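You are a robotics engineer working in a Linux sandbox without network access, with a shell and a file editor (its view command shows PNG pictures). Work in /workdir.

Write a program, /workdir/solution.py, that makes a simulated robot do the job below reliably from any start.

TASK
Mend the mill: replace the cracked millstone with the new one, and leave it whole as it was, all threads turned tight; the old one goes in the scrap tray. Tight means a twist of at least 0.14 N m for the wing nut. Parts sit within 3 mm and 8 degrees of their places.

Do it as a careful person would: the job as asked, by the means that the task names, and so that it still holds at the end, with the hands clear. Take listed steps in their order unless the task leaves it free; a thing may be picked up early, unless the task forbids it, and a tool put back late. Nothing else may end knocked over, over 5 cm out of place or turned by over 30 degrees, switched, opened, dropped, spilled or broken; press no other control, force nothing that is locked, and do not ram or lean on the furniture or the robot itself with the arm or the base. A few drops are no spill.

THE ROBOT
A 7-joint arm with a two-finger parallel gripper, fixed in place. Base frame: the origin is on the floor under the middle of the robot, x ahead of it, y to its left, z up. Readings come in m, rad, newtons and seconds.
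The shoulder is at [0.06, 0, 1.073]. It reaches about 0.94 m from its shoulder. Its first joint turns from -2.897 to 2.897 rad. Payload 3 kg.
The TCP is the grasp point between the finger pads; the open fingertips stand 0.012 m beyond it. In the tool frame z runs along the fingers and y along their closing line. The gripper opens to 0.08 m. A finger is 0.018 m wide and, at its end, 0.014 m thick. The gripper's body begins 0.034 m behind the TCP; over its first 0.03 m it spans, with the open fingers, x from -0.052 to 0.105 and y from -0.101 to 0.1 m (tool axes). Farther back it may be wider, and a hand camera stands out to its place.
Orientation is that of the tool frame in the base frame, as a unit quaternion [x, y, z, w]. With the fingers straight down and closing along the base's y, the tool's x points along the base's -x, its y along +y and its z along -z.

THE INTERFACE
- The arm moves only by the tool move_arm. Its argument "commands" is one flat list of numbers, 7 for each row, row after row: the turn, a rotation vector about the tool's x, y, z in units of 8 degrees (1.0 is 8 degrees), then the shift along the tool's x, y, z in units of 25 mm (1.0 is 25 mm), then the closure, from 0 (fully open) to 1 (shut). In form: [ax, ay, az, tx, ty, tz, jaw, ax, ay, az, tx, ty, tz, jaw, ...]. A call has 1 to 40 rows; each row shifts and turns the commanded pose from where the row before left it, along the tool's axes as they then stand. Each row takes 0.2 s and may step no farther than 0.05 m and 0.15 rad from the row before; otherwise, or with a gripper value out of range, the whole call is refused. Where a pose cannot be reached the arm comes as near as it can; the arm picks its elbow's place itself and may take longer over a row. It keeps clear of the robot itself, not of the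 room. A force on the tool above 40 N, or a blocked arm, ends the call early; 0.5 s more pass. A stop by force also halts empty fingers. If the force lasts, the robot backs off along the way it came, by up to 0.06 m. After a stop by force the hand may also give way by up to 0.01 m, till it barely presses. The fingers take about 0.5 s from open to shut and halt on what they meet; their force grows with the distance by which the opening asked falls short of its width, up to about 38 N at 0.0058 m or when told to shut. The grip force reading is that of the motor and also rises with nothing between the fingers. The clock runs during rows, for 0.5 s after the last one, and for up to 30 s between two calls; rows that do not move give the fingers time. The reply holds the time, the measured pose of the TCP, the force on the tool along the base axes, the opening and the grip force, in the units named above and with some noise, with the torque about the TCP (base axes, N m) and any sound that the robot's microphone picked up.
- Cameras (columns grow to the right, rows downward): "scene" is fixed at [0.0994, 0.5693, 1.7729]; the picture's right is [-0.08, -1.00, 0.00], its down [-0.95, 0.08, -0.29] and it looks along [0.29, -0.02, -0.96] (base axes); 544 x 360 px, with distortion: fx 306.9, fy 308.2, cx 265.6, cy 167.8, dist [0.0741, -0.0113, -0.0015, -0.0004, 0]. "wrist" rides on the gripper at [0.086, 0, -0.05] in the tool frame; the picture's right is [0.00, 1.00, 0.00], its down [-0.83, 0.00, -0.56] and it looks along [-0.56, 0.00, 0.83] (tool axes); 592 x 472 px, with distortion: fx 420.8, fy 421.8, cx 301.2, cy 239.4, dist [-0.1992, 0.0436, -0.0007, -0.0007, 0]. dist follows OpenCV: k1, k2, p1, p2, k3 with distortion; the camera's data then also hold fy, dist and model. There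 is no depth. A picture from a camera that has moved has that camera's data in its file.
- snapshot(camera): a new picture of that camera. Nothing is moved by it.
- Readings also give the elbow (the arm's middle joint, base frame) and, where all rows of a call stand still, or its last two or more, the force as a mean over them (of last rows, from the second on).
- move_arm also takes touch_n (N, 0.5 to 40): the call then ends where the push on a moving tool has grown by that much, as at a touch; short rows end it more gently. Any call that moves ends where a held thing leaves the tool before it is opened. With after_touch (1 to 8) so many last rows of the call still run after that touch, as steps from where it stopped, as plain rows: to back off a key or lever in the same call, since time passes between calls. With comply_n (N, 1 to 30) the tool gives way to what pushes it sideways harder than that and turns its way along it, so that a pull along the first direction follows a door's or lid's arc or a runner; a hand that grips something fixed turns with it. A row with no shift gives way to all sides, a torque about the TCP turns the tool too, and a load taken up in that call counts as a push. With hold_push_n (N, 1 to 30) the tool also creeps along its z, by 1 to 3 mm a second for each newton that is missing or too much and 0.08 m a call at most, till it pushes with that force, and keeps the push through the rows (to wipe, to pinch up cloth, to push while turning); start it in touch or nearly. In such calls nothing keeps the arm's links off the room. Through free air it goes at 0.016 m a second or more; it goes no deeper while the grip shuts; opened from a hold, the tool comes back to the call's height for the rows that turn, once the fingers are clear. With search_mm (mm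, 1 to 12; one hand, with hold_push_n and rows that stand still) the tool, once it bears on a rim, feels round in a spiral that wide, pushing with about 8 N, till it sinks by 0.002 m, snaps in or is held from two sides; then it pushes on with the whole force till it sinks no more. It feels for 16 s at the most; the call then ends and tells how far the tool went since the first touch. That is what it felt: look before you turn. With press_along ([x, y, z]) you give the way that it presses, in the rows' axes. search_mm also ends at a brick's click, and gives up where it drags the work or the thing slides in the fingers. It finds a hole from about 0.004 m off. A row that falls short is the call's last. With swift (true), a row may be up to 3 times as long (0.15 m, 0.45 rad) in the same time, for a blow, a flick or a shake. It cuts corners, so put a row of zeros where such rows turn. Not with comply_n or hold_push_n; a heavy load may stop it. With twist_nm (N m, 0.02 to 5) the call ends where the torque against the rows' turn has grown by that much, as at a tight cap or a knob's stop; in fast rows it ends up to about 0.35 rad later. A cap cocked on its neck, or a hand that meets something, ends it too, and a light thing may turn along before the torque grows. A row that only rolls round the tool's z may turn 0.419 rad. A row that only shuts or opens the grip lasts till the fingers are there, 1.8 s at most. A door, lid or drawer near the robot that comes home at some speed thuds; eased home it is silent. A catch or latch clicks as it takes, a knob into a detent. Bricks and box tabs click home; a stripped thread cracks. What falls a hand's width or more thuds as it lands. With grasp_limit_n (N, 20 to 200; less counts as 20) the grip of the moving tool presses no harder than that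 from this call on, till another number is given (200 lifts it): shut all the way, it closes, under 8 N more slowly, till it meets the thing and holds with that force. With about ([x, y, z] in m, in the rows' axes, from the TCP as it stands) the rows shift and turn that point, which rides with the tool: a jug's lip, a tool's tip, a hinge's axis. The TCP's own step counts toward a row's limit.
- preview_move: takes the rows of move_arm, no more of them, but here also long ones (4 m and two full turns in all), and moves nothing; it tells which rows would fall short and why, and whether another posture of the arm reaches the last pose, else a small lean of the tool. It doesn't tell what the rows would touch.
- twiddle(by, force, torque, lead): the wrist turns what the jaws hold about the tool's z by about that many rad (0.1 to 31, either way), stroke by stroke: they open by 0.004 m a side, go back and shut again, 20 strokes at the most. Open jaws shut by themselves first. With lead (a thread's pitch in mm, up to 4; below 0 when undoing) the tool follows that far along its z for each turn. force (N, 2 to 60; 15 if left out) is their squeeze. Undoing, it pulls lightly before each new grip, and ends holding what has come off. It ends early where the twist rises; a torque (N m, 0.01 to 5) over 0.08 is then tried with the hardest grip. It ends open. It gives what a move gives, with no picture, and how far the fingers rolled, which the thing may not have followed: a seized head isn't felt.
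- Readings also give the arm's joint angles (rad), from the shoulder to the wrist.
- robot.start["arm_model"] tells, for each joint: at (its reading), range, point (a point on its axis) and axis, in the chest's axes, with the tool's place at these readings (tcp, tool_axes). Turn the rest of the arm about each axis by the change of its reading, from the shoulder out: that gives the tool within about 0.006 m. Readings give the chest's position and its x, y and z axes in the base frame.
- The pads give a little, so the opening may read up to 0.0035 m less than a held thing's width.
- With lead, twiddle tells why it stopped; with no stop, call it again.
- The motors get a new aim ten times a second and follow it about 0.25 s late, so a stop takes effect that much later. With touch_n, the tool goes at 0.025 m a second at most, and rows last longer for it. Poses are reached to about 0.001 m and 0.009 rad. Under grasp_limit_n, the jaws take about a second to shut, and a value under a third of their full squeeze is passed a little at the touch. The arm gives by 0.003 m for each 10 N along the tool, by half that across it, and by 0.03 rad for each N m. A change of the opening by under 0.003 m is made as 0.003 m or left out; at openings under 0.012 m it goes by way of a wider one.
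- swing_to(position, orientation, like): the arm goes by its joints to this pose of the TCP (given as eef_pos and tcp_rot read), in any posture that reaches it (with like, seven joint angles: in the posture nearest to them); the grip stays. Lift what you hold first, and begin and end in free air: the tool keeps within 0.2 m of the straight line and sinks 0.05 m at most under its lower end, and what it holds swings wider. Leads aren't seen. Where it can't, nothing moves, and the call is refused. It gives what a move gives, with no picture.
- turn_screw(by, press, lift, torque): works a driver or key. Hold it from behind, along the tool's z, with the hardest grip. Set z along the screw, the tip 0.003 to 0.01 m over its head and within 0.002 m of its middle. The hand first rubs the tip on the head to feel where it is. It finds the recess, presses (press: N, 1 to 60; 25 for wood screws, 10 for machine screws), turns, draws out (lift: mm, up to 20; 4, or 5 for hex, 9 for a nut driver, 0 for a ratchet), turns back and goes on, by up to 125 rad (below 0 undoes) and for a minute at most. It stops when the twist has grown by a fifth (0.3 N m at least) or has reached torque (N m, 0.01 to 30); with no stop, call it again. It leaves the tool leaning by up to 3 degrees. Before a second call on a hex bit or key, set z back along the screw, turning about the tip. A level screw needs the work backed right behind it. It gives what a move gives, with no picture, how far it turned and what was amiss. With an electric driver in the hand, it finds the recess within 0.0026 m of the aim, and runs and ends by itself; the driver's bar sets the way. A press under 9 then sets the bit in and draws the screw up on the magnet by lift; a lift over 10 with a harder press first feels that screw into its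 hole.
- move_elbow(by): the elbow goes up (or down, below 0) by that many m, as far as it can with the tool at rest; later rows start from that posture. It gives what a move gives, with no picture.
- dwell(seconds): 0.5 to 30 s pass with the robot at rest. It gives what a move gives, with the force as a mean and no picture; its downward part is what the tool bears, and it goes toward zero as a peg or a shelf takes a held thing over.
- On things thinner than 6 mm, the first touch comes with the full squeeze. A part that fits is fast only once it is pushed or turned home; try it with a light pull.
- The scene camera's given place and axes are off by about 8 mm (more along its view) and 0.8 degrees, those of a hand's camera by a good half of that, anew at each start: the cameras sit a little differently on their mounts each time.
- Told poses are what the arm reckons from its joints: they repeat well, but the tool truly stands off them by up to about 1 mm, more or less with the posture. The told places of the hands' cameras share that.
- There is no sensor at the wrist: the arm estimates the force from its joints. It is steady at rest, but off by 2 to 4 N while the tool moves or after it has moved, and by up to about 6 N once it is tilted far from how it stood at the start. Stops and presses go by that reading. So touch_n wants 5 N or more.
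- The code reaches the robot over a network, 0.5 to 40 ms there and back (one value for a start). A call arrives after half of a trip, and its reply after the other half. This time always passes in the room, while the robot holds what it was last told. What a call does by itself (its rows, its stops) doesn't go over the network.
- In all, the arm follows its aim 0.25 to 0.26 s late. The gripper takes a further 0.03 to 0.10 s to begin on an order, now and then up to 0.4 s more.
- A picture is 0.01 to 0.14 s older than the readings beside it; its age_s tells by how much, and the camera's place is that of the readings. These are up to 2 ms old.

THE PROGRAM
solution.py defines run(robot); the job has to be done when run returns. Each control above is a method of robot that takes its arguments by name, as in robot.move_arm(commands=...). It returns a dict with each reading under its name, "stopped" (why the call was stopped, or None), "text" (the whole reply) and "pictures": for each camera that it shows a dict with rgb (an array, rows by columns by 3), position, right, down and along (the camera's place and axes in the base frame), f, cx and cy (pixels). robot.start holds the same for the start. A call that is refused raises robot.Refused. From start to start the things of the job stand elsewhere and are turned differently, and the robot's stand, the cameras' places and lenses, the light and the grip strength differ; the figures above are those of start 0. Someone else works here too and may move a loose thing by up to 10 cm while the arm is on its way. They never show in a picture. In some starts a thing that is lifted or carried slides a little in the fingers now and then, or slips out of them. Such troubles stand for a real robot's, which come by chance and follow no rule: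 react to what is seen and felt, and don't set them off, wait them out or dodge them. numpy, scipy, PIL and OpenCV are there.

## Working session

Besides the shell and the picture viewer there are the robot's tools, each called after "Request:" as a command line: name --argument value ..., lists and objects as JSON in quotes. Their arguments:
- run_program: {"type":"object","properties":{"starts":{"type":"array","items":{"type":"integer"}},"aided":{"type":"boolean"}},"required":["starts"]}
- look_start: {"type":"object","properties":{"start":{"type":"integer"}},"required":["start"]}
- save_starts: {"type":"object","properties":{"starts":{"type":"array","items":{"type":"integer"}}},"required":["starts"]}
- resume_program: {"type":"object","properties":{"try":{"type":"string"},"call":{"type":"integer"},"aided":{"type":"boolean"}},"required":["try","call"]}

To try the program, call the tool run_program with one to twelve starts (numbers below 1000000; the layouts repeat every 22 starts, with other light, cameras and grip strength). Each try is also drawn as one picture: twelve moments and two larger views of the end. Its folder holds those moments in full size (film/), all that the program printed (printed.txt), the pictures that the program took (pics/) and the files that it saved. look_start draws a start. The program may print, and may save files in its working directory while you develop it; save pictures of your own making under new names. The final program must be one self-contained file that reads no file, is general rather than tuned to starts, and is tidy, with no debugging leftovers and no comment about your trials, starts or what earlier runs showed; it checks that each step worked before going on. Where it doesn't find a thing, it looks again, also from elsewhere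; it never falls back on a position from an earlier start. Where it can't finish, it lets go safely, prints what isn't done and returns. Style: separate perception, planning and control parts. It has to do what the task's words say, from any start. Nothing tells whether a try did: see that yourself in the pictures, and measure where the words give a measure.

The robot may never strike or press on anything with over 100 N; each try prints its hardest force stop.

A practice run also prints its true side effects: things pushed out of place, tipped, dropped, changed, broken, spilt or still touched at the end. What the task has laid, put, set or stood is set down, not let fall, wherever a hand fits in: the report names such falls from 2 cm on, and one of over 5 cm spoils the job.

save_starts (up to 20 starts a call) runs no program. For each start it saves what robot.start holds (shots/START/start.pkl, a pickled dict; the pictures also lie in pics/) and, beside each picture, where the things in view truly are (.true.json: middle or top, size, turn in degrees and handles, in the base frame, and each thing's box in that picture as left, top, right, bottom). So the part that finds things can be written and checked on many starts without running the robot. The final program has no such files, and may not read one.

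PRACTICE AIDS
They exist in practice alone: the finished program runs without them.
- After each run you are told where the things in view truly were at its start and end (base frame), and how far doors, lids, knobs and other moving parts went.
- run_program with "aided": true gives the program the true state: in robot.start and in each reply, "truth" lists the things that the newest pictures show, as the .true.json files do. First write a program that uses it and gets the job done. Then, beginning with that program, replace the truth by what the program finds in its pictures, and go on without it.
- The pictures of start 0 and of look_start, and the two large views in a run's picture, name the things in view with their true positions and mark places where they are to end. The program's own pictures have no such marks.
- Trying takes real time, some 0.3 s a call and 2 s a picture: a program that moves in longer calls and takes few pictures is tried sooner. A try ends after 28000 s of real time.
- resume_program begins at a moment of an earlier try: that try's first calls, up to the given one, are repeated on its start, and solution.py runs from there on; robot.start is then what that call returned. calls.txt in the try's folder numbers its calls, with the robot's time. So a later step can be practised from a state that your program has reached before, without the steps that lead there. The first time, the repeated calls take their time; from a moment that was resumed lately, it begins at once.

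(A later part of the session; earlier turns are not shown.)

```bash
cd /workdir; cat src/25_parts.py; cat src/70_job.py
```

```text
def foot_shape():
    shape = Shape(0.004)
    shape.block([-0.0997, -0.0746, 0], [0.0997, 0.0746, 0.016])
    shape.loop(rectangle(0.0997, 0.0746, 0.0155), 1)
    shape.cone(0.0578, 0.022, 0.024, 0.040, outline=False)
    shape.ring(0.0578, 0.022, -1)
    shape.cone(0.044, 0.058, 0.0488, 0.0735, outline=False)
    shape.ring(0.0488, 0.0735)
    shape.ring(0.0457, 0.0735, -1)
    shape.cone(0.021, 0.030, 0.021, 0.082, outline=False)
    shape.ring(0.021, 0.082, 1)
    shape.cone(0.004, 0.087, 0.004, SPINDLE_TIP - 0.001)
    shape.ring(0.003, SPINDLE_TIP, 1)
    return shape


def stone_shape(grooved):
    shape = Shape(0.002)
    shape.cone(0.0288, 0, 0.0288, 0.02)
    shape.ring(0.0288, 0)
    shape.ring(0.0288, 0.02)
    if grooved:
        for angle in rad(np.arange(-1.7, 358, 20)):
            for y, sign in ((0.0066, 1), (0.0055, -1)):
                shape.line(*carry(upright(0.02 * UP, angle), [[0.0075, y, 0], [0.026, y, 0]]), sign)
    return shape


def runner_shape():
    shape = Shape(0.002)
    shape.cone(0.029, 0, 0.029, 0.022)
    shape.cone(0.009, 0.022, 0.009, 0.028, outline=False)
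    shape.ring(0.029, 0)
    shape.ring(0.029, 0.026)
    shape.ring(0.0261, 0.026, -1)
    for angle in rad(np.arange(0, 360, 60)):
        shape.ring(0.0044, 0.0218, -1, 0.0174 * heading(angle)[:2])
    return shape


def crank_shape():
    shape, knob = Shape(0.0015), (0.085, 0)
    shape.block([0, -0.007, 0.0071], [0.092, 0.007, 0.0118])
    for side, (z, up) in itertools.product((-1, 1), ((0.0071, -1), (0.0118, 1))):
        shape.line([0.014, side * 0.0068, z], [0.092, side * 0.0068, z], facing=(0, side, up))
    shape.cone(0.014, 0, 0.014, 0.0118)
    for radius, z in ((0.014, 0), (0.014, 0.0118), (0.0058, 0.0118)):
        shape.ring(radius, z, polished=True)
    shape.ring(0.0057, 0, centre=knob, polished=True)
    shape.cone(0.0057, 0, 0.0057, 0.0071, knob)
    profile = (0.008, 0.0118), (0.012, 0.020), (0.012, 0.0445), (0.0088, 0.048)
    for low, high in zip(profile, profile[1:]):
        shape.cone(*low, *high, knob)
    for radius, z in profile[2:]:
        shape.ring(radius, z, centre=knob, rounded=True)
    return shape


def nut_shape():
    shape = Shape(0.0012)
    shape.cone(0.009, 0, 0.009, 0.012)
    shape.ring(0.009, 0)
    shape.ring(0.009, 0.012)
    shape.ring(0.0049, 0.012, -1)
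    wing = 0.001 * np.array([[7.2, 12], [10.8, 22], [13.5, 24.2], [18.4, 23.6],
                             [20.6, 21], [20.4, 12], [18, 9], [9, 4.5]])
    for side in (-1, 1):
        faces = [np.array([[side * x, y, z] for x, z in wing]) for y in (-0.00195, 0.00195)]
        shape.solid(np.vstack(faces))
        for face in faces:
            for start, end in zip(face, face[1:]):
                shape.line(start, end)
    return shape


def tray_shape():
    shape = Shape(0.005)
    shape.block([-0.075, -0.06, 0], [0.075, 0.06, 0.004])
    for side in (-1, 1):
        shape.block([side * 0.072, -0.06, 0], [side * 0.075, 0.06, 0.025])
        shape.block([-0.075, side * 0.057, 0], [0.075, side * 0.06, 0.025])
    shape.loop(rectangle(0.0746, 0.0596, 0.0246), 1)
    shape.loop(rectangle(0.0722, 0.0572, 0.0249), -1)
    shape.loop(rectangle(0.0746, 0.0596, 0.001))
    return shape


def leaflet_shape():
    """The sheet leans back from the middle of its lower edge, toward y."""
    shape = Shape(0.008)
    sheet = np.array([[-0.211, 0, 0.002], [0.211, 0, 0.002], [0.211, 0.15, 0.265], [-0.211, 0.15, 0.265]])
    shape.solid(np.vstack([sheet, [[-0.211, 0.19, 0], [0.211, 0.19, 0]]]))
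    shape.loop(sheet)
    return shape


@functools.lru_cache(maxsize=None)
def finger_shape(gap):
    shape = Shape(0.002)
    for side in (-1, 1):
        tip = [[x, side * (gap / 2 + y), z] for x in (-0.009, 0.009) for y in (0, 0.0145) for z in (-0.005, 0.011)]
        root = [[x, side * (gap / 2 + y), -0.034] for x in (-0.011, 0.011) for y in (0.010, 0.032)]
        shape.solid(np.array(tip))
        shape.solid(np.array(tip[::2] + root))
    return shape


def palm_shape():
    shape = Shape(0.01)
    sections = (0.022, 0.102, -0.034), (0.032, 0.104, -0.06), (0.032, 0.104, -0.1)
    shape.solid(np.vstack([rectangle(*section) for section in sections]))
    shape.cone(0.052, -0.2, 0.052, -0.046)
    camera = (0.03, -0.04), (0.07, -0.04), (0.106, -0.059), (0.106, -0.09), (0.03, -0.09)
    shape.solid(np.array([[x, y, z] for x, z in camera for y in (-0.022, 0.022)]))
    return shape


Grasp = collections.namedtuple('Grasp', 'tool opening width cost skew', defaults=[0.0, 0.0])


class Thing:
    """Something on the table: what is known of its kind, and its pose when it was last seen.

    colour is the one by which it is spotted; that colour covers about area (m^2) around spot.
    symmetry is the turn about its axis after which it looks the same; lying lists how it can rest
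    when it has fallen over, as a roll about its x axis after a turn about its own axis (degrees).
    """

    def __init__(self, name, shape, colour, area, spot, symmetry, lying=()):
        self.name, self.shape, self.colour, self.area = name, shape, colour, area
        self.spot, self.symmetry = np.array(spot, float), rad(symmetry)
        self.radius = length(shape.corners() - self.spot).max()
        self.rests = [self.resting(frame(axes=turn([roll, 0, 0]) @ turn(UP * spin)), 0)
                      for roll, spin in rad([(0, 0), *lying])]
        self.pose, self.seen = np.eye(4), False

    @property
    def position(self):
        return self.pose[:3, 3]

    @property
    def middle(self):
        return carry(self.pose, self.spot)

    def resting(self, pose, floor):
        """The pose, raised or lowered till the thing's lowest point is at the floor's height."""
        return shifted(pose, UP * (floor - carry(pose, self.shape.corners())[:, 2].min()))

    def likeliest(self, pose):
        """Of the poses that look like this one, the one nearest to the last."""
        turns = np.round(yaw_of(invert(pose) @ self.pose) / self.symmetry)
        return pose @ upright(0 * UP, turns * self.symmetry)


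class Part(Thing):
    """A thing that goes on the spindle, at the height seat.

    Its grasps, given in its own frame, serve while it stands. Otherwise the fingers may close
    along the y axis of any of its pinches, at any lean, and leaning the hand back rights it.
    play lists turns (vectors, in degrees) that it may take between the shut fingers.
    """

    def __init__(self, name, seat, grasps, pinches, *looks, play=np.zeros((1, 3)), **more):
        super().__init__(name, *looks, **more)
        self.seat, self.grasps, self.pinches, self.play = seat, grasps, pinches, rad(play)


class World:
    """All things of the job, and which part the hand holds at which pose in the tool's frame."""

    def __init__(self):
        by_rim = [Grasp(frame(0.016 * UP, hand(yaw, rad(45))), OPEN, 0.0575) for yaw in rad(np.arange(0, 360, 10))]
        by_arm = [Grasp(frame([0.047, 0, 0.015], hand(np.pi, -lean)), 0.036, 0.0132, 2 * lean)
                  for lean in rad([0, 13, 26])]
        by_hub = [Grasp(frame(0.016 * UP, hand(yaw)), 0.06, 0.0168) for yaw in (0, np.pi)]
        across = [Grasp(frame(0.012 * UP, hand(yaw)), OPEN, 0.0575) for yaw in rad(np.arange(0, 180, 30))]
        arm_and_knob = [Grasp(frame([0.047, 0, 0.0095]), 0.048, 0.0132),
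                        Grasp(frame([0.085, 0, 0.0325], hand(np.pi / 2)), 0.042, 0.0225)]
        any_side = [Grasp(frame(0.009 * UP), 0.044, 0.0168), Grasp(frame(0.0165 * UP, hand(np.pi / 2)), 0.058, 0.039),
                    Grasp(frame(0.009 * UP, turn([np.pi / 2, 0, 0])), 0.044, 0.014)]
        self.mill = Thing('mill', foot_shape(), 'tan', 0.03, [0, 0, 0.016], 180)
        self.tray = Thing('scrap tray', tray_shape(), 'yellow', 0.02, [0, 0, 0.015], 180)
        self.leaflet = Thing('leaflet', leaflet_shape(), 'white', 0.13, [0, 0, 0], 360)
        self.old = Part('cracked stone', 0.082, by_rim, across, stone_shape(False), 'tan', 0.003, [0, 0, 0.01], 10,
                        lying=[(90, 0)])
        self.new = Part('new stone', 0.082, by_rim, across, stone_shape(True), 'white', 0.003, [0, 0, 0.012], 20,
                        lying=[(90, 0), (90, 10), (180, 0)], play=np.outer([-7, 0, 7], UP))
        self.runner = Part('runner', 0.102, by_rim, across, runner_shape(), 'grey', 0.003, [0, 0, 0.014], 60,
                           lying=[(90, 0), (90, 20), (90, 40), (180, 0)], play=np.outer([-10, 0, 10], UP))
        self.crank = Part('crank', 0.124, by_arm, arm_and_knob, crank_shape(), 'white', 0.0016, [0.03, 0, 0.01], 360,
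                          lying=[(-90, -1.5), (90, 1.5), (158, 90)], play=np.outer([-9, -4, 0, 4, 9], [0, 1, 0]))
        self.nut = Part('wing nut', 0.136, by_hub, any_side, nut_shape(), 'yellow', 0.0006, [0, 0, 0.012], 180,
                        lying=[(90, 0), (90, -18), (90, 18), (120, 0), (180, 0)], play=np.outer(range(-24, 25, 8), UP))
        self.stack = [self.old, self.runner, self.crank, self.nut]
        self.parts = [self.new, *self.stack]
        self.held, self.grip = None, None

    def whole_mill(self):
        """The mill as one thing, with its stack of parts on it."""
        shape = foot_shape()
        for part in self.stack:
            shape.add(part.shape, part.seat)
        return Thing('mill', shape, self.mill.colour, self.mill.area, self.mill.spot, 360)

    def standing(self):
        return [thing for thing in (self.mill, self.tray, self.leaflet, *self.parts)
                if thing.seen and thing is not self.held]

    def bodies(self, *without):
        return [(thing.shape, thing.pose) for thing in self.standing() if thing not in without]

    def on_spindle(self, height, yaw):
        return upright(self.mill.position + height * UP, yaw)

    def bowl(self):
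        """Points round the inside of the bowl's rim."""
        return self.mill.position + 0.044 * heading(rad(np.arange(0, 360, 15))) + 0.0735 * UP

    def height(self, part):
        """How high a part's underside stands on the spindle."""
        return part.position[2] - self.mill.position[2]

    def mounted(self):
        """The parts that are on the spindle, or were when last seen."""
        return [part for part in self.parts if part is not self.held
                and apart(part.position, self.mill.position) < 0.008 and part.position[2] > TABLE + 0.07]

    def scrapped(self):
        return self.floor(self.old.middle, self.old) == TABLE + 0.004 and self.old.middle[2] < TABLE + 0.04

    def floor(self, point, thing, margin=0.0):
        """The height of what bears a thing at or below this point: the mill's bowl or board, the tray or the table."""
        for bearer, half_size, height in ((self.mill, 0.045, 0.062), (self.mill, [0.1, 0.075], 0.016),
                                          (self.tray, [0.075, 0.06], 0.004)):
            x, y, z = carry(invert(bearer.pose), point)
            over = np.all(np.abs([x, y]) - margin < half_size) and z > height - 0.02
            if over and bearer.seen and thing in self.parts:
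                return TABLE + height
        return TABLE


def drooping(pose, angle):
    """The pose of the crank once it has tipped over the rim of the runner's boss by this angle."""
    return turned(pose, angle * pose[:3, 1], carry(pose, [0.013, 0, 0.006]))


# ---------------------------------------------------------------- the job

class Job:
    """The steps of the repair; each can start over from whatever state a setback has left."""

    def __init__(self, robot):
        self.handler = Handler(robot)
        self.wrench = Wrench(self.handler)
        self.world, self.eyes, self.planner = self.handler.world, self.handler.eyes, self.handler.planner

    def steps(self):
        world = self.world
        return [('find the mill, the new stone and the tray', self.survey),
                ('take off the wing nut', lambda: self.take_off(world.nut)),
                ('take off the crank', lambda: self.take_off(world.crank)),
                ('take off the runner', lambda: self.take_off(world.runner)),
                ('put the cracked stone in the scrap tray', self.scrap),
                ('fit the new stone', lambda: self.fit(world.new, [0, -20, 20])),
                ('fit the runner', lambda: self.fit(world.runner, [0])),
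                ('fit the crank', lambda: self.fit(world.crank, [0])),
                ('screw on the wing nut', self.screw_on),
                ('turn the crank to where it stood', self.align_crank),
                ('turn the wing nut tight', self.tighten),
                ('see that the cracked stone is still in the tray', self.check_scrap),
                ('draw the hand back', self.draw_back)]

    def view_from(self, pose):
        self.handler.travel(pose)
        return self.handler.look()

    def survey(self):
        world, whole, views = self.world, self.world.whole_mill(), []
        for thing in world.standing():
            thing.seen = False
        for pose in self.planner.sweep(self.eyes.scene_bearing()):
            views.append(self.view_from(pose))
            if len(views) >= 3 and self.eyes.pick_out(views, whole):
                break
        else:
            raise Setback('the mill is nowhere to be seen')
        self.eyes.calibrate([self.view_from(pose) for pose in self.planner.round_the_mill(whole.position)], whole)
        self.planner.ground = Ground(views, world.bodies())
        fitting, world.leaflet.pose = self.planner.ground.notch(world.leaflet.shape.corners()[:, 0].max())
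        world.leaflet.seen = fitting > 0.6
        for thing in (world.tray, world.new):
            if not self.eyes.pick_out(views, thing):
                thing.pose = shifted(world.mill.pose, -0.15 * heading(bearing(world.mill.position)))
            thing.seen &= tilt_of(thing.pose) < STANDING      # how else it lies takes a closer look
            self.handler.find(thing)

    def take_off(self, part):
        world, handler = self.world, self.handler
        handler.find(part)
        if part in world.mounted():
            if part is world.nut:
                self.wrench.undo()
            else:
                handler.take(part)
            handler.park()
        self.attempt('clear the mill', self.clear_mill, 2)

    def clear_mill(self):
        """Move the parts that have fallen on or beside the mill to free places, as far as the hand gets at them."""
        world = self.world
        for part in (world.runner, world.crank, world.nut):
            if part not in world.mounted() and world.floor(part.middle, part, 0.04) > TABLE + 0.01:
                self.handler.find(part)
                if self.planner.rescue(part):
                    self.handler.fetch(part)

    def scrap(self):
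        world, handler, opening = self.world, self.handler, 0.068
        handler.find(world.old)
        if not world.scrapped():
            handler.take(world.old)
            handler.find(world.tray)
            handler.travel(handler.holding(self.planner.in_tray(world.old, opening)))
            view = handler.look()
            self.eyes.measure_grip(view, handler.grasp)
            handler.confirm(world.tray, view)
            handler.lower(world.old, self.planner.in_tray(world.old, opening, [yaw_of(world.old.pose)]), opening)
        if not world.scrapped():
            raise Setback('the cracked stone is not in the tray')
        self.attempt('clear the mill', self.clear_mill, 2)

    def fit(self, part, offsets):
        """Seat a part in line with the mill, trying these offsets (degrees) in turn till its key takes."""
        world, handler = self.world, self.handler
        yaw, bearer = yaw_of(world.mill.pose), world.runner if part is world.crank else world.mill
        yaw += wrap(yaw_of(bearer.pose) - yaw, bearer.symmetry)
        handler.take(part, None if part is world.new else yaw)
        handler.thread(part, part.seat, self.planner.seating(part, yaw, rad(offsets)), bearer)
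        if part is world.crank:
            handler.feel(handler.holding(world.on_spindle(part.seat, yaw + CRANK_LEAD)))
        handler.release()
        handler.withdraw(above(handler.arm.pose))
        handler.confirm(part)
        if world.height(part) > part.seat + 0.0045:
            raise Setback(f'the {part.name} is not on its seat')

    def screw_on(self):
        world, handler, nut = self.world, self.handler, self.world.nut
        handler.find(nut)
        if nut in world.mounted():
            self.wrench.reach()
        else:
            handler.take(nut)
            self.wrench.start()
        self.wrench.run_down()
        handler.withdraw(above(handler.arm.pose))
        handler.confirm(nut)
        if world.height(nut) > nut.seat + 0.004:
            raise Setback('the wing nut has not gone down its thread')
        world.crank.pose = world.on_spindle(world.crank.seat, yaw_of(world.mill.pose))

    def align_crank(self):
        world, handler, crank = self.world, self.handler, self.world.crank
        handler.find(crank)
        handler.reach(crank, self.planner.cranking(CRANK_LEAD))
        for _ in range(3):
            angle = wrap(yaw_of(world.mill.pose) + rad(2) - yaw_of(crank.pose))
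            if abs(angle) < rad(2):
                break
            handler.close(crank)
            handler.feel(turned(handler.arm.aim, angle * UP, world.mill.position))
            handler.release()
            handler.confirm(crank)
        handler.withdraw(above(handler.arm.pose))

    def tighten(self):
        world, handler, nut = self.world, self.handler, self.world.nut
        handler.find(nut)
        self.wrench.tighten()
        handler.withdraw(above(handler.arm.pose))
        handler.confirm(nut)
        if world.height(nut) > nut.seat + 0.002:
            raise Setback('the wing nut is not down on the crank')

    def check_scrap(self):
        view = self.view_from(self.planner.lookouts(self.world.tray.position)[0])
        for thing in (self.world.tray, self.world.old):
            thing.seen = self.eyes.follow(view, thing)
            self.handler.find(thing)
        self.scrap()

    def draw_back(self):
        self.handler.travel(self.planner.sweep(self.eyes.scene_bearing())[0])

    def attempt(self, name, step, times=16):
        """Carry out a step, starting over after each setback; tells whether it worked."""
        for _ in range(times):
            try:
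                if self.world.held:
                    self.handler.park()
                step()
                return True
            except (Setback, self.handler.arm.robot.Refused) as setback:
                print(f'{name}: {setback}')
        return False


def run(robot):
    job = Job(robot)
    steps = job.steps()
    for number, (name, step) in enumerate(steps):
        if not job.attempt(name, step):
            job.attempt(*steps[-1])
            print('Not done:', '; '.join(name for name, _ in steps[number:]))
            return
    print('The mill is mended.')
```

```bash
cd /workdir; cat src/30_view.py; cat dev/c60.py; cat dev/dv.py; cat dev/c62.py; ls runs | tail -15
```

```text
# ---------------------------------------------------------------- perception

def camera_pose(picture):
    axes = np.column_stack([picture['right'], picture['down'], picture['along']])
    return frame(picture['position'], turn(turn_vector(axes)))


def chroma(rgb):
    logs = np.log(rgb.astype(np.float32) + 6)
    return logs[..., [0, 2]] - logs[..., [1]]


def commonest_chroma(rgb):
    values = chroma(cv2.blur(rgb, (5, 5)))[::3, ::3].reshape(-1, 2)
    counts, first, second = np.histogram2d(*values.T, bins=60, range=[[-1.5, 1.5]] * 2)
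    row, column = np.unravel_index(cv2.blur(counts, (3, 3)).argmax(), counts.shape)
    return np.array([first[row], second[column]]) + 0.025


class Mount:
    """How the hand camera sits on the tool: as told, the correction found by calibration, and the doubt left (m)."""

    def __init__(self, told):
        self.told = told
        self.correction, self.doubt = np.eye(4), 0.008


class View:
    """One picture of the hand camera, with its colours scaled so that the table is (1, 1, 1)."""

    def __init__(self, picture, mount, table_chroma, gap):
        self.mount = mount
        self.told = camera_pose(picture)
        self.tool = self.told @ invert(mount.told)
        self.fingers = finger_shape(round(gap, 3))
        self.focal = np.array([picture['f'], picture['fy']])
        self.centre = np.array([picture['cx'], picture['cy']])
        self.lens = np.array(picture['dist'], float)
        rgb = np.asarray(picture['rgb'])
        self.size = np.array(rgb.shape[1::-1])
        smooth = cv2.GaussianBlur(rgb, (0, 0), 1.2)
        alike = length(chroma(smooth) - table_chroma) < 0.2
        table = np.median(smooth[alike] if alike.sum() > 500 else smooth.reshape(-1, 3), axis=0)
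        self.image = cv2.GaussianBlur(rgb.astype(np.float32), (0, 0), 0.6) * np.float32(1 / table[1])
        self.colour = (smooth / table).astype(np.float32)
        self._gradients = {}

    @property
    def camera(self):
        return self.told @ self.mount.correction

    @property
    def eye(self):
        return self.camera[:3, 3]

    def gradients(self, step):
        """The colour's change across and down the picture, over about step pixels."""
        if step not in self._gradients:
            smooth = cv2.GaussianBlur(self.image, (0, 0), 0.55 * step)
            self._gradients[step] = [cv2.Sobel(smooth, -1, *order, scale=step / 8) for order in ((1, 0), (0, 1))]
        return self._gradients[step]

    def project(self, points):
        """Pixels of base-frame points; those far outside the picture get a place off it."""
        local = carry(invert(self.camera), points)
        depth = np.maximum(local[..., 2], 1e-3)
        x, y = np.clip(local[..., 0] / depth, -1.2, 1.2), np.clip(local[..., 1] / depth, -1.2, 1.2)
        k1, k2, p1, p2, k3 = self.lens
        square = x * x + y * y
        scale = 1 + square * (k1 + square * (k2 + square * k3))
        bent = np.stack([x * scale + 2 * p1 * x * y + p2 * (square + 2 * x * x),
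                         y * scale + p1 * (square + 2 * y * y) + 2 * p2 * x * y], -1)
        return bent * self.focal + self.centre

    def on_level(self, pixels, z):
        """Where the rays through these pixels meet the level plane at height z."""
        matrix = np.array([[self.focal[0], 0, self.centre[0]], [0, self.focal[1], self.centre[1]], [0, 0, 1]])
        flat = cv2.undistortPoints(np.array(pixels, float).reshape(-1, 1, 2), matrix, self.lens)[:, 0]
        rays = np.column_stack([flat, np.ones(len(flat))]) @ self.camera[:3, :3].T
        return self.eye + rays * ((z - self.eye[2]) / np.minimum(rays[:, 2], -1e-3))[:, None]

    def mask(self, colour):
        """The pixels of a colour, judged against that of the table."""
        red, green, blue = np.moveaxis(self.colour + 0.04, -1, 0)
        warm, cold = red / green, blue / green
        return {'table': (warm < 1.22) & (np.abs(cold - 1) < 0.2),
                'tan': (warm > 1.6) & (warm < 2.6) & (cold > 0.5) & (cold < 0.82),
                'yellow': (warm < 2.4) & (cold < 0.56),
                'grey': (warm > 1.25) & (warm < 1.9) & (cold > 0.8),
                'white': (warm > 1.25) & (warm < 1.9) & (cold > 0.76) & (green > 0.75)}[colour]

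    def silhouette(self, solids):
        """The pixels that convex solids take up; each is given by its corners in the base frame."""
        cover = np.zeros(self.size[::-1], np.uint8)
        for corners in solids:
            points = corners[:, None] + (corners - corners[:, None]) * np.linspace(0, 0.5, 4)[:, None, None, None]
            points = points[(points - self.eye) @ self.camera[:3, 2] > 0.01]
            if len(points):
                cv2.fillConvexPoly(cover, cv2.convexHull(self.project(points).astype(np.int32)), 1)
        return cover

    def covered(self, bodies, flat=0.018):
        """The pixels on or near the fingers and these bodies, but for solids that are no higher than flat."""
        solids = [carry(pose, corners) for shape, pose in [(self.fingers, self.tool), *bodies]
                  for corners, _ in shape.solids]
        cover = self.silhouette(corners for corners in solids if corners[:, 2].max() > TABLE + flat)
        return cv2.dilate(cover, np.ones((9, 9))) > 0

    def filled(self, shape, pose):
        """The share of a shape's silhouette that shows neither the table nor the fingers."""
        cover = self.silhouette(carry(pose, corners) for corners, _ in shape.solids) > 0
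        return (cover & ~self.mask('table') & ~self.covered([])).sum() / max(cover.sum(), 1)

    def shows(self, mask, points):
        """Which points lie in the picture on the pixels of a mask."""
        pixels = self.project(points)
        inside = self.inside(pixels)
        columns, rows = (pixels * inside[..., None]).round().astype(int).T
        return inside & mask[rows, columns].T

    def inside(self, pixels, border=3):
        return np.all((pixels > border) & (pixels < self.size - 1 - border), -1)

    def sees(self, points, others=()):
        """Which points lie in the picture and behind neither the fingers nor the other things."""
        seen = self.inside(self.project(points))
        for shape, pose in [(self.fingers, self.tool), *others]:
            back = invert(pose)
            seen[seen] = ~shape.hides(carry(back, points[seen]), carry(back, self.eye), 0.001)
        return seen

    def edges(self, shape, pose, others=()):
        """The visible edge samples of a shape at a pose, in the shape's frame."""
        eye = carry(invert(pose), self.eye)
        marks = shape.edges(eye, pose[2, :3])
        marks = marks[~shape.hides(marks[:, :3], eye, -0.0005)]
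        return marks[self.sees(carry(pose, marks[:, :3]), others)]

    def normals(self, points, tangents):
        """Pixels of edge samples and the unit steps across the edges toward their inner sides."""
        pixels = self.project(points)
        run = self.project(points + 1e-4 * tangents) - pixels
        return pixels, run[..., ::-1] * [1, -1] / (length(run)[..., None] + 1e-9)


def sample(image, pixels):
    pixels = np.asarray(pixels, np.float32)
    return cv2.remap(image, pixels[..., 0], pixels[..., 1], cv2.INTER_LINEAR, borderMode=cv2.BORDER_REPLICATE)


def contrast(change, signs):
    """How strongly colour steps (last axis) speak for edges of the given signs."""
    return np.where(signs == 0, length(change) / np.sqrt(3), (signs * change.mean(-1)).clip(0))


def match_edges(view, shape, pose, reach, others=()):
    """For each visible edge sample, the step in pixels to the likeliest picture edge within reach.

    Returns the points, the steps, how a point's motion changes its step, and the edges' strengths.
    """
    marks = view.edges(shape, pose, others)
    points = carry(pose, marks[:, :3])
    if len(marks) == 0:
        return points, np.zeros(0), np.zeros((0, 3)), np.zeros(0)
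    pixels, normals = view.normals(points, marks[:, 3:6] @ pose[:3, :3].T)
    steps = np.arange(-np.ceil(reach) - 2, np.ceil(reach) + 2.1, 0.5)
    across = pixels[:, None] + steps[:, None] * normals[:, None]
    along = normals[:, None, ::-1] * [1, -1]
    profile = sum(sample(view.image, across + side * along) for side in (-1, 0, 1)) / 3
    strength = contrast(profile[:, 3:] - profile[:, :-3], marks[:, 6:])
    steps = (steps[3:] + steps[:-3])[1:-1] / 2
    before, here, after = strength[:, :-2], strength[:, 1:-1], strength[:, 2:]
    merit = np.sqrt(here) * np.exp(-(steps / reach) ** 2) * ((here >= before) & (here > after))
    best = np.arange(len(marks)), merit.argmax(1)
    bend = np.minimum(before[best] - 2 * here[best] + after[best], -1e-6)
    offsets = steps[best[1]] + (0.25 * (before[best] - after[best]) / bend).clip(-0.5, 0.5)
    slopes = np.column_stack([((view.project(points + 1e-5 * axis) - pixels) * normals).sum(1) / 1e-5
                              for axis in np.eye(3)])
    return points, offsets, slopes, np.where(merit[best] > 0, (here[best] - 0.015) / 0.04, 0).clip(0, 1)


def edge_weights(offsets, strengths, reach):
    return strengths / (1 + (offsets / (0.35 * reach)) ** 2) ** 2


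Sighting = collections.namedtuple('Sighting', 'pose quality evidence information', defaults=(0.0, -np.inf, None))
LIKELY, SURE, PLAIN = 0.52, 0.72, 0.8     # qualities of a sighting


def fit(view, shape, guess, spread, others=(), start=None, reaches=(5, 4, 3, 2, 2)):
    """The pose near guess whose edges lie best on the picture's; its quality is the share that do.

    Its evidence also grows with their number, so that a pose gains nothing by hiding them.
    spread tells how far the pose may differ: shifts along and turns about the base axes.
    """
    pose, prior = guess if start is None else start, 1 / np.square(spread)
    for reach in reaches:
        points, offsets, slopes, strengths = match_edges(view, shape, pose, reach, others)
        if len(points) < 20:
            return Sighting(pose)
        rates = np.hstack([slopes, np.cross(points - pose[:3, 3], slopes)])
        change = np.zeros(6)
        for _ in range(3):
            weighted = rates.T * edge_weights(offsets - rates @ change, strengths, reach) * 4 / reach ** 2
            information = weighted @ rates + np.diag(prior)
            change = np.linalg.solve(information, weighted @ offsets - prior * pose_error(pose, guess))
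        pose = nudged(pose, change)
    quality = float(np.mean(strengths * (np.abs(offsets - rates @ change) < 1.2)))
    return Sighting(pose, quality, (quality - 0.35) * np.sqrt(len(points)), information)


def slide(view, shape, pose, spread, others):
    """Slide a shape's outline over the picture; returns (score, pose) for the places where it matches."""
    marks = view.edges(shape, pose, others)
    if len(marks) < 20:
        return []
    weight = np.sqrt(len(marks))
    marks = marks[np.linspace(0, len(marks) - 1, min(len(marks), 240)).astype(int)]
    points = carry(pose, marks[:, :3])
    pixels, normals = view.normals(points, marks[:, 3:6] @ pose[:3, :3].T)
    middle = points.mean(0)
    rates = (view.project(middle + 1e-4 * np.eye(3)) - view.project(middle)).T / 1e-4 * spread[:3]
    radius = 2.5 * np.linalg.norm(rates, 2)
    step = int(np.clip(radius / 14, 2, 4))
    axis = np.arange(-(radius // step) - 1, radius // step + 2) * step
    grid = np.stack(np.meshgrid(axis, axis), -1).reshape(-1, 2)
    across, down = (sample(gradient, pixels + grid[:, None]) for gradient in view.gradients(step))
    strength = contrast(across * normals[:, :1] + down * normals[:, 1:], marks[:, 6])
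    scores = (weight * (strength / (strength + 0.08) - 0.2).mean(1)).astype(np.float32)
    peaks = np.flatnonzero(scores >= cv2.dilate(scores.reshape(len(axis), -1), np.ones((3, 3))).ravel())
    back = np.linalg.pinv(rates) * np.array(spread[:3])[:, None]
    return [(scores[peak], shifted(pose, back @ grid[peak])) for peak in peaks[np.argsort(-scores[peaks])[:3]]]


def locate(view, shape, guesses, spread, others=(), tries=4):
    """The best sighting of a shape that lies within spread of one of the guessed poses."""
    best, starts = Sighting(guesses[0]), zip(guesses, guesses)
    for _ in range(2):
        places = [(score, place, guess) for start, guess in starts
                  for score, place in slide(view, shape, start, spread, others)]
        starts = []
        for _, place, guess in sorted(places, key=lambda entry: -entry[0])[:tries]:
            seen = fit(view, shape, guess, spread, others, place)
            if seen.evidence > best.evidence:
                best, starts = seen, [(seen.pose, guess)]
    return best


def calibrate(mount, sightings, guess):
    """Correct the camera's mount so that sightings (view, seen) of one thing on the table agree; returns its pose."""
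    guess = upright([*guess[:2, 3], TABLE], yaw_of(guess))
    information = np.diag(1 / np.square([0.05, 0.05, 1e-4, 1e-4, 1e-4, 1] + [0.005, 0.005, 0.008] + [0.01] * 3))
    pull = -information @ np.r_[np.zeros(6), pose_error(mount.correction, np.eye(4))]
    for view, seen in sightings:
        axes = view.told[:3, :3]
        lever = np.cross(axes.T, seen.pose[:3, 3] - view.eye).T
        rates = np.hstack([np.eye(6), -np.block([[axes, lever], [np.zeros((3, 3)), axes]])])
        weight = np.linalg.inv(np.linalg.inv(seen.information) + np.diag(np.square([0.0005] * 3 + [0.002] * 3)))
        information += rates.T @ weight @ rates
        pull += rates.T @ weight @ pose_error(seen.pose, guess)
    change = np.linalg.solve(information, pull)
    mount.correction, mount.doubt = nudged(mount.correction, change[6:]), 0.001
    return nudged(guess, change[:6])


exec(open('/workdir/dev/dv.py').read())
def make(kx=.0857,r=.0117,r0=.0075,z1=.021,z2=.044,r3=.008,z3=.048,zb=.0077,zt=.0115,end=.093,rs=.0055,rh=.014,zh=.0118,w=.007,zs=0):
    shape, knob = Shape(0.0015), (kx, 0)
    shape.cone(rh, 0, rh, zh)
    shape.ring(rh, 0)
    shape.ring(rh, zh)
    shape.ring(0.0058, zh)
    shape.block([0, -w, zb], [end, w, zt])
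    for y, (z,up) in itertools.product((-w, w), ((zb,-1), (zt,1))):
        shape.line([0.014, y, z], [0.092, y, z],facing=(0,np.sign(y),up))
    shape.line([end,w,zb],[end,w,zt],facing=(0,1,-.5));shape.line([end,-w,zb],[end,-w,zt],facing=(0,-1,-.5))
    shape.ring(rs, zs, centre=knob)
    shape.cone(rs, zs, rs, zb, knob)
    shape.cone(r0, zt, r, z1, knob)
    shape.cone(r, z1, r, z2, knob)
    shape.cone(r, z2, r3, z3, knob)
    shape.ring(r,z2,centre=knob,rounded=True);shape.ring(r3,z3,centre=knob,rounded=True)
    return shape
def true_pose(t):
    T=frame(axes=turn(UP*rad(t['yaw']))@turn([rad(91),0,0])@turn(UP*rad(-1.5)));T[:3,3]=t['centre']-T[:3,:3]@[.0415,0,.024]
    return T
if __name__=='__main__':
    vs=[pic('runs/048_start56/%03d.pkl'%n) for n in (36,38,43,45,49,53,58,60)]
    T=true_pose(truth(vs[0].d,'mill crank'));sh=make()
    obs=[]
    for v in vs:
        s=locate(v,sh,[T],[.002,.002,.001,.02,.02,.03]);obs.append([[v],s.pose,[],[.002,.002,.001,.02,.02,.03]]);print(round(s.quality,2),pose_error(s.pose,T),v.filled(sh,s.pose))
    import inspect
    d={k:p.default for k,p in inspect.signature(make).parameters.items()}
    d=fitdims(make,d,obs,free=['kx','r','r0','z1','z2','r3','z3','zb','zt','end','rs','rh','zs'],reaches=(4,3,3,2,2,2),sig=.001)
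    sh=make(**d);ims=[]
    for v,o in zip(vs,obs):
        s=fit(v,sh,o[1],o[3]);ims.append(overlay(v,[(sh,s.pose)],crop=680,text='q%.2f'%s.quality));print(pose_error(s.pose,T))
    sheet(ims[:6],3)
import pickle,glob,sys,time,os
_src=''.join(open(f).read() for f in sorted(glob.glob('/workdir/src/*.py')))
exec(compile(_src,'src','exec'))
np.set_printoptions(precision=4,suppress=True,linewidth=170)
def truth(d,name):
    t=d['truth']
    if isinstance(t,dict):t=t['things']
    for x in t:
        if x['name']==name and 'centre' in x:return x
def mount_of(s):
    st=pickle.load(open(f'/workdir/shots/{s}/start.pkl','rb'));p=st['pictures']['wrist']
    tool=frame(st['eef_pos'],Rotation.from_quat(st['tcp_rot']).as_matrix())
    m=Mount(invert(tool)@camera_pose(p));m.chroma=commonest_chroma(p['rgb']);return m
def load(f,m):
    d=pickle.load(open(f,'rb'));v=View(d,m,m.chroma,d['gap']);v.d=d;v.name=f[-28:];return v
def overlay(v,bodies,scale=2,crop=None,gam=0.8,text=''):
    im=(255*(v.d['rgb'][:,:,::-1]/255.)**gam).astype(np.uint8)
    P=[]
    for i,(sh,T) in enumerate(bodies):
        m=v.edges(sh,T,bodies[i+1:]);P.append(v.project(carry(T,m[:,:3])))
    x0=y0=0;sx=scale
    if crop:
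        A=np.vstack(P) if sum(map(len,P)) else np.array([[0,0],[592,472.]]);c=(A.max(0)+A.min(0))/2;h=max((A.max(0)-A.min(0)).max()/2+12,20);sx=crop/2/h;x0,y0=c-h
        im=cv2.warpAffine(im,np.array([[sx,0,-sx*x0],[0,sx,-sx*y0]]),(crop,crop),flags=cv2.INTER_CUBIC)
    else:im=cv2.warpAffine(im,np.array([[sx,0,0],[0,sx,0.]]),(int(592*sx),int(472*sx)),flags=cv2.INTER_CUBIC)
    for k,p in enumerate(P):
        for x,y in p:cv2.circle(im,(int((x-x0)*sx*8),int((y-y0)*sx*8)),10,[(255,0,255),(0,255,0),(255,0,0),(0,0,255)][k%4],-1,cv2.LINE_AA,3)
    cv2.putText(im,getattr(v,'name','')+' '+text,(3,14),0,0.45,(0,255,255),1)
    return im
def sheet(ims,cols,out='/workdir/dev/a.png'):
    ims=list(ims)
    while len(ims)%cols:ims.append(np.zeros_like(ims[0]))
    cv2.imwrite(out,np.vstack([np.hstack(ims[i:i+cols]) for i in range(0,len(ims),cols)]))
def fitdims(make,dims,obs,free=None,spread=[.01]*3+[.1]*3,reaches=(6,5,4,3,3,2,2,2),sig=0.003,mounts=()):
    """obs: list of [views, pose, others(, spread)]; joint GN on dims + poses"""
    dims=dict(dims);free=free or list(dims);nd=len(free);d0=np.array([dims[k] for k in free]);g=[o[1] for o in obs]
    for reach in reaches:
        sh=make(**dims);N=nd+6*len(obs)+6*len(mounts);H=np.zeros((N,N));b=np.zeros(N)
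        H[:nd,:nd]=np.eye(nd)/sig**2;b[:nd]=(d0-[dims[k] for k in free])/sig**2
        for j,mm in enumerate(mounts):
            ms=nd+6*len(obs)+6*j+np.arange(6);pr=1/np.square([.005]*3+[.01]*3);H[ms,ms]+=pr;b[ms]-=pr*pose_error(mm.correction,np.eye(4))
        alts=[make(**{**dims,k:dims[k]+2e-6}) for k in free]
        for i,o in enumerate(obs):
            sl=np.r_[np.arange(nd),nd+6*i+np.arange(6)];pr=1/np.square(o[3] if len(o)>3 else spread)
            H[sl[nd:],sl[nd:]]+=pr;b[sl[nd:]]-=pr*pose_error(o[1],g[i])
            for v in o[0]:
                T=o[1];pts,off,slo,st=match_edges(v,sh,T,reach,o[2]);eye=carry(invert(T),v.eye)
                if len(pts)==0:continue
                loc=carry(invert(T),pts);J=[]
                from scipy.spatial import cKDTree
                for al in alts:
                    E=al.edges(eye,T[2,:3])[:,:3];dd,ix=cKDTree(E).query(loc);dv=(E[ix]-loc)/2e-6;dv[dd>2e-5]=0
                    J.append((dv@T[:3,:3].T*slo).sum(1))
                J=J+[slo,np.cross(pts-T[:3,3],slo)];s2=sl
                if v.mount in mounts:
                    ax=v.told[:3,:3];J+=[-slo@ax,-np.cross(pts-v.eye,slo)@ax];s2=np.r_[sl,nd+6*len(obs)+6*list(mounts).index(v.mount)+np.arange(6)]
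                J=np.column_stack(J);W=J.T*edge_weights(off,st,reach)*2/reach**2
                H[np.ix_(s2,s2)]+=W@J;b[s2]+=W@off
        x=np.linalg.solve(H,b)
        for k,dx in zip(free,x):dims[k]+=dx
        for i,o in enumerate(obs):o[1]=nudged(o[1],x[nd+6*i:nd+6*i+6])
        for j,mm in enumerate(mounts):mm.correction=nudged(mm.correction,x[nd+6*len(obs)+6*j:][:6])
    sd=np.sqrt(np.diag(np.linalg.inv(H)))
    print(' '.join(f'{k}={dims[k]:.5f}({sd[i]*1e3:.2f})' for i,k in enumerate(free)))
    return dims
import json
def tr(s,name):
    fs=glob.glob(f'/workdir/shots/{s}/pics/*.true.json')+glob.glob(f'/workdir/shots/{(s+22)%44}/pics/*.true.json')
    for f in fs:
        for x in json.load(open(f))['things']:
            if x['name']==name:x.setdefault('centre',x.get('top'));return x
    return dict(centre=[0,0,0],yaw=0)
def pic(f):
    """a picture logged by the shim, with its world"""
    d=pickle.load(open(f,'rb'));d['rgb']=cv2.imdecode(d['rgb'],1);m=Mount(d['told']);m.correction=d['corr'];m.doubt=0.008 if np.allclose(d['corr'],np.eye(4)) else 0.001
    d['chroma']=commonest_chroma(d['rgb']) if d['chroma'] is None else d['chroma'];v=View(d,m,d['chroma'],d['gap']);v.d=d;v.name=f[-22:]
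    w=World()
    for t in (w.mill,w.tray,w.leaflet,*w.parts):
        t.pose,t.seen=d['world'][t.name]
        if t.name==d['held']:w.held=t
    w.grip=d['grip'];v.world=w;return v
def eyes_of(v):
    e=Eyes.__new__(Eyes);e.world=v.world;e.mount=v.mount;e.table_chroma=v.d['chroma'];return e
def start_of(s):return pickle.load(open(f'/workdir/shots/{s}/start.pkl','rb'))
exec(open('/workdir/dev/reg.py').read().split("if __name__")[0])
def show(a):
    r,n,name=a
    v=pic(f'runs/{r}/{n}.pkl');w=v.world;e=eyes_of(v);th=[t for t in (w.mill,w.tray,*w.parts) if t.name==name][0]
    res=[];acc=e.accept;before=th.pose
    def accept(t,s):
        if t is th:res.append(s)
        return acc(t,s)
    e.accept=accept
    if w.held:w.held.pose=v.tool@w.grip
    if th is w.held:e.measure_grip(v,nominal(th,w.grip))
    elif th.seen:e.follow(v,th)
    else:e.search(v,th)
    s=res[-1];x=truth(v.d,N[name]);print(a,x,'before',before[:3,3],np.degrees([yaw_of(before),tilt_of(before)]),'now',s.pose[:3,3],np.degrees([yaw_of(s.pose),tilt_of(s.pose)]))
    return overlay(v,[(th.shape,s.pose)],crop=600,text='q%.2f'%s.quality)
if __name__=='__main__':
    cs=[(x.split(':')[0],x.split(':')[1],sys.argv[1]) for x in sys.argv[2:]]
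    sheet(mp.Pool(2).map(show,cs,1),3)
050_start103
050_start104
050_start105
051_start66
051_start67
051_start68
051_start69
051_start70
051_start71
052_start72
052_start73
052_start74
052_start75
052_start76
052_start77
```

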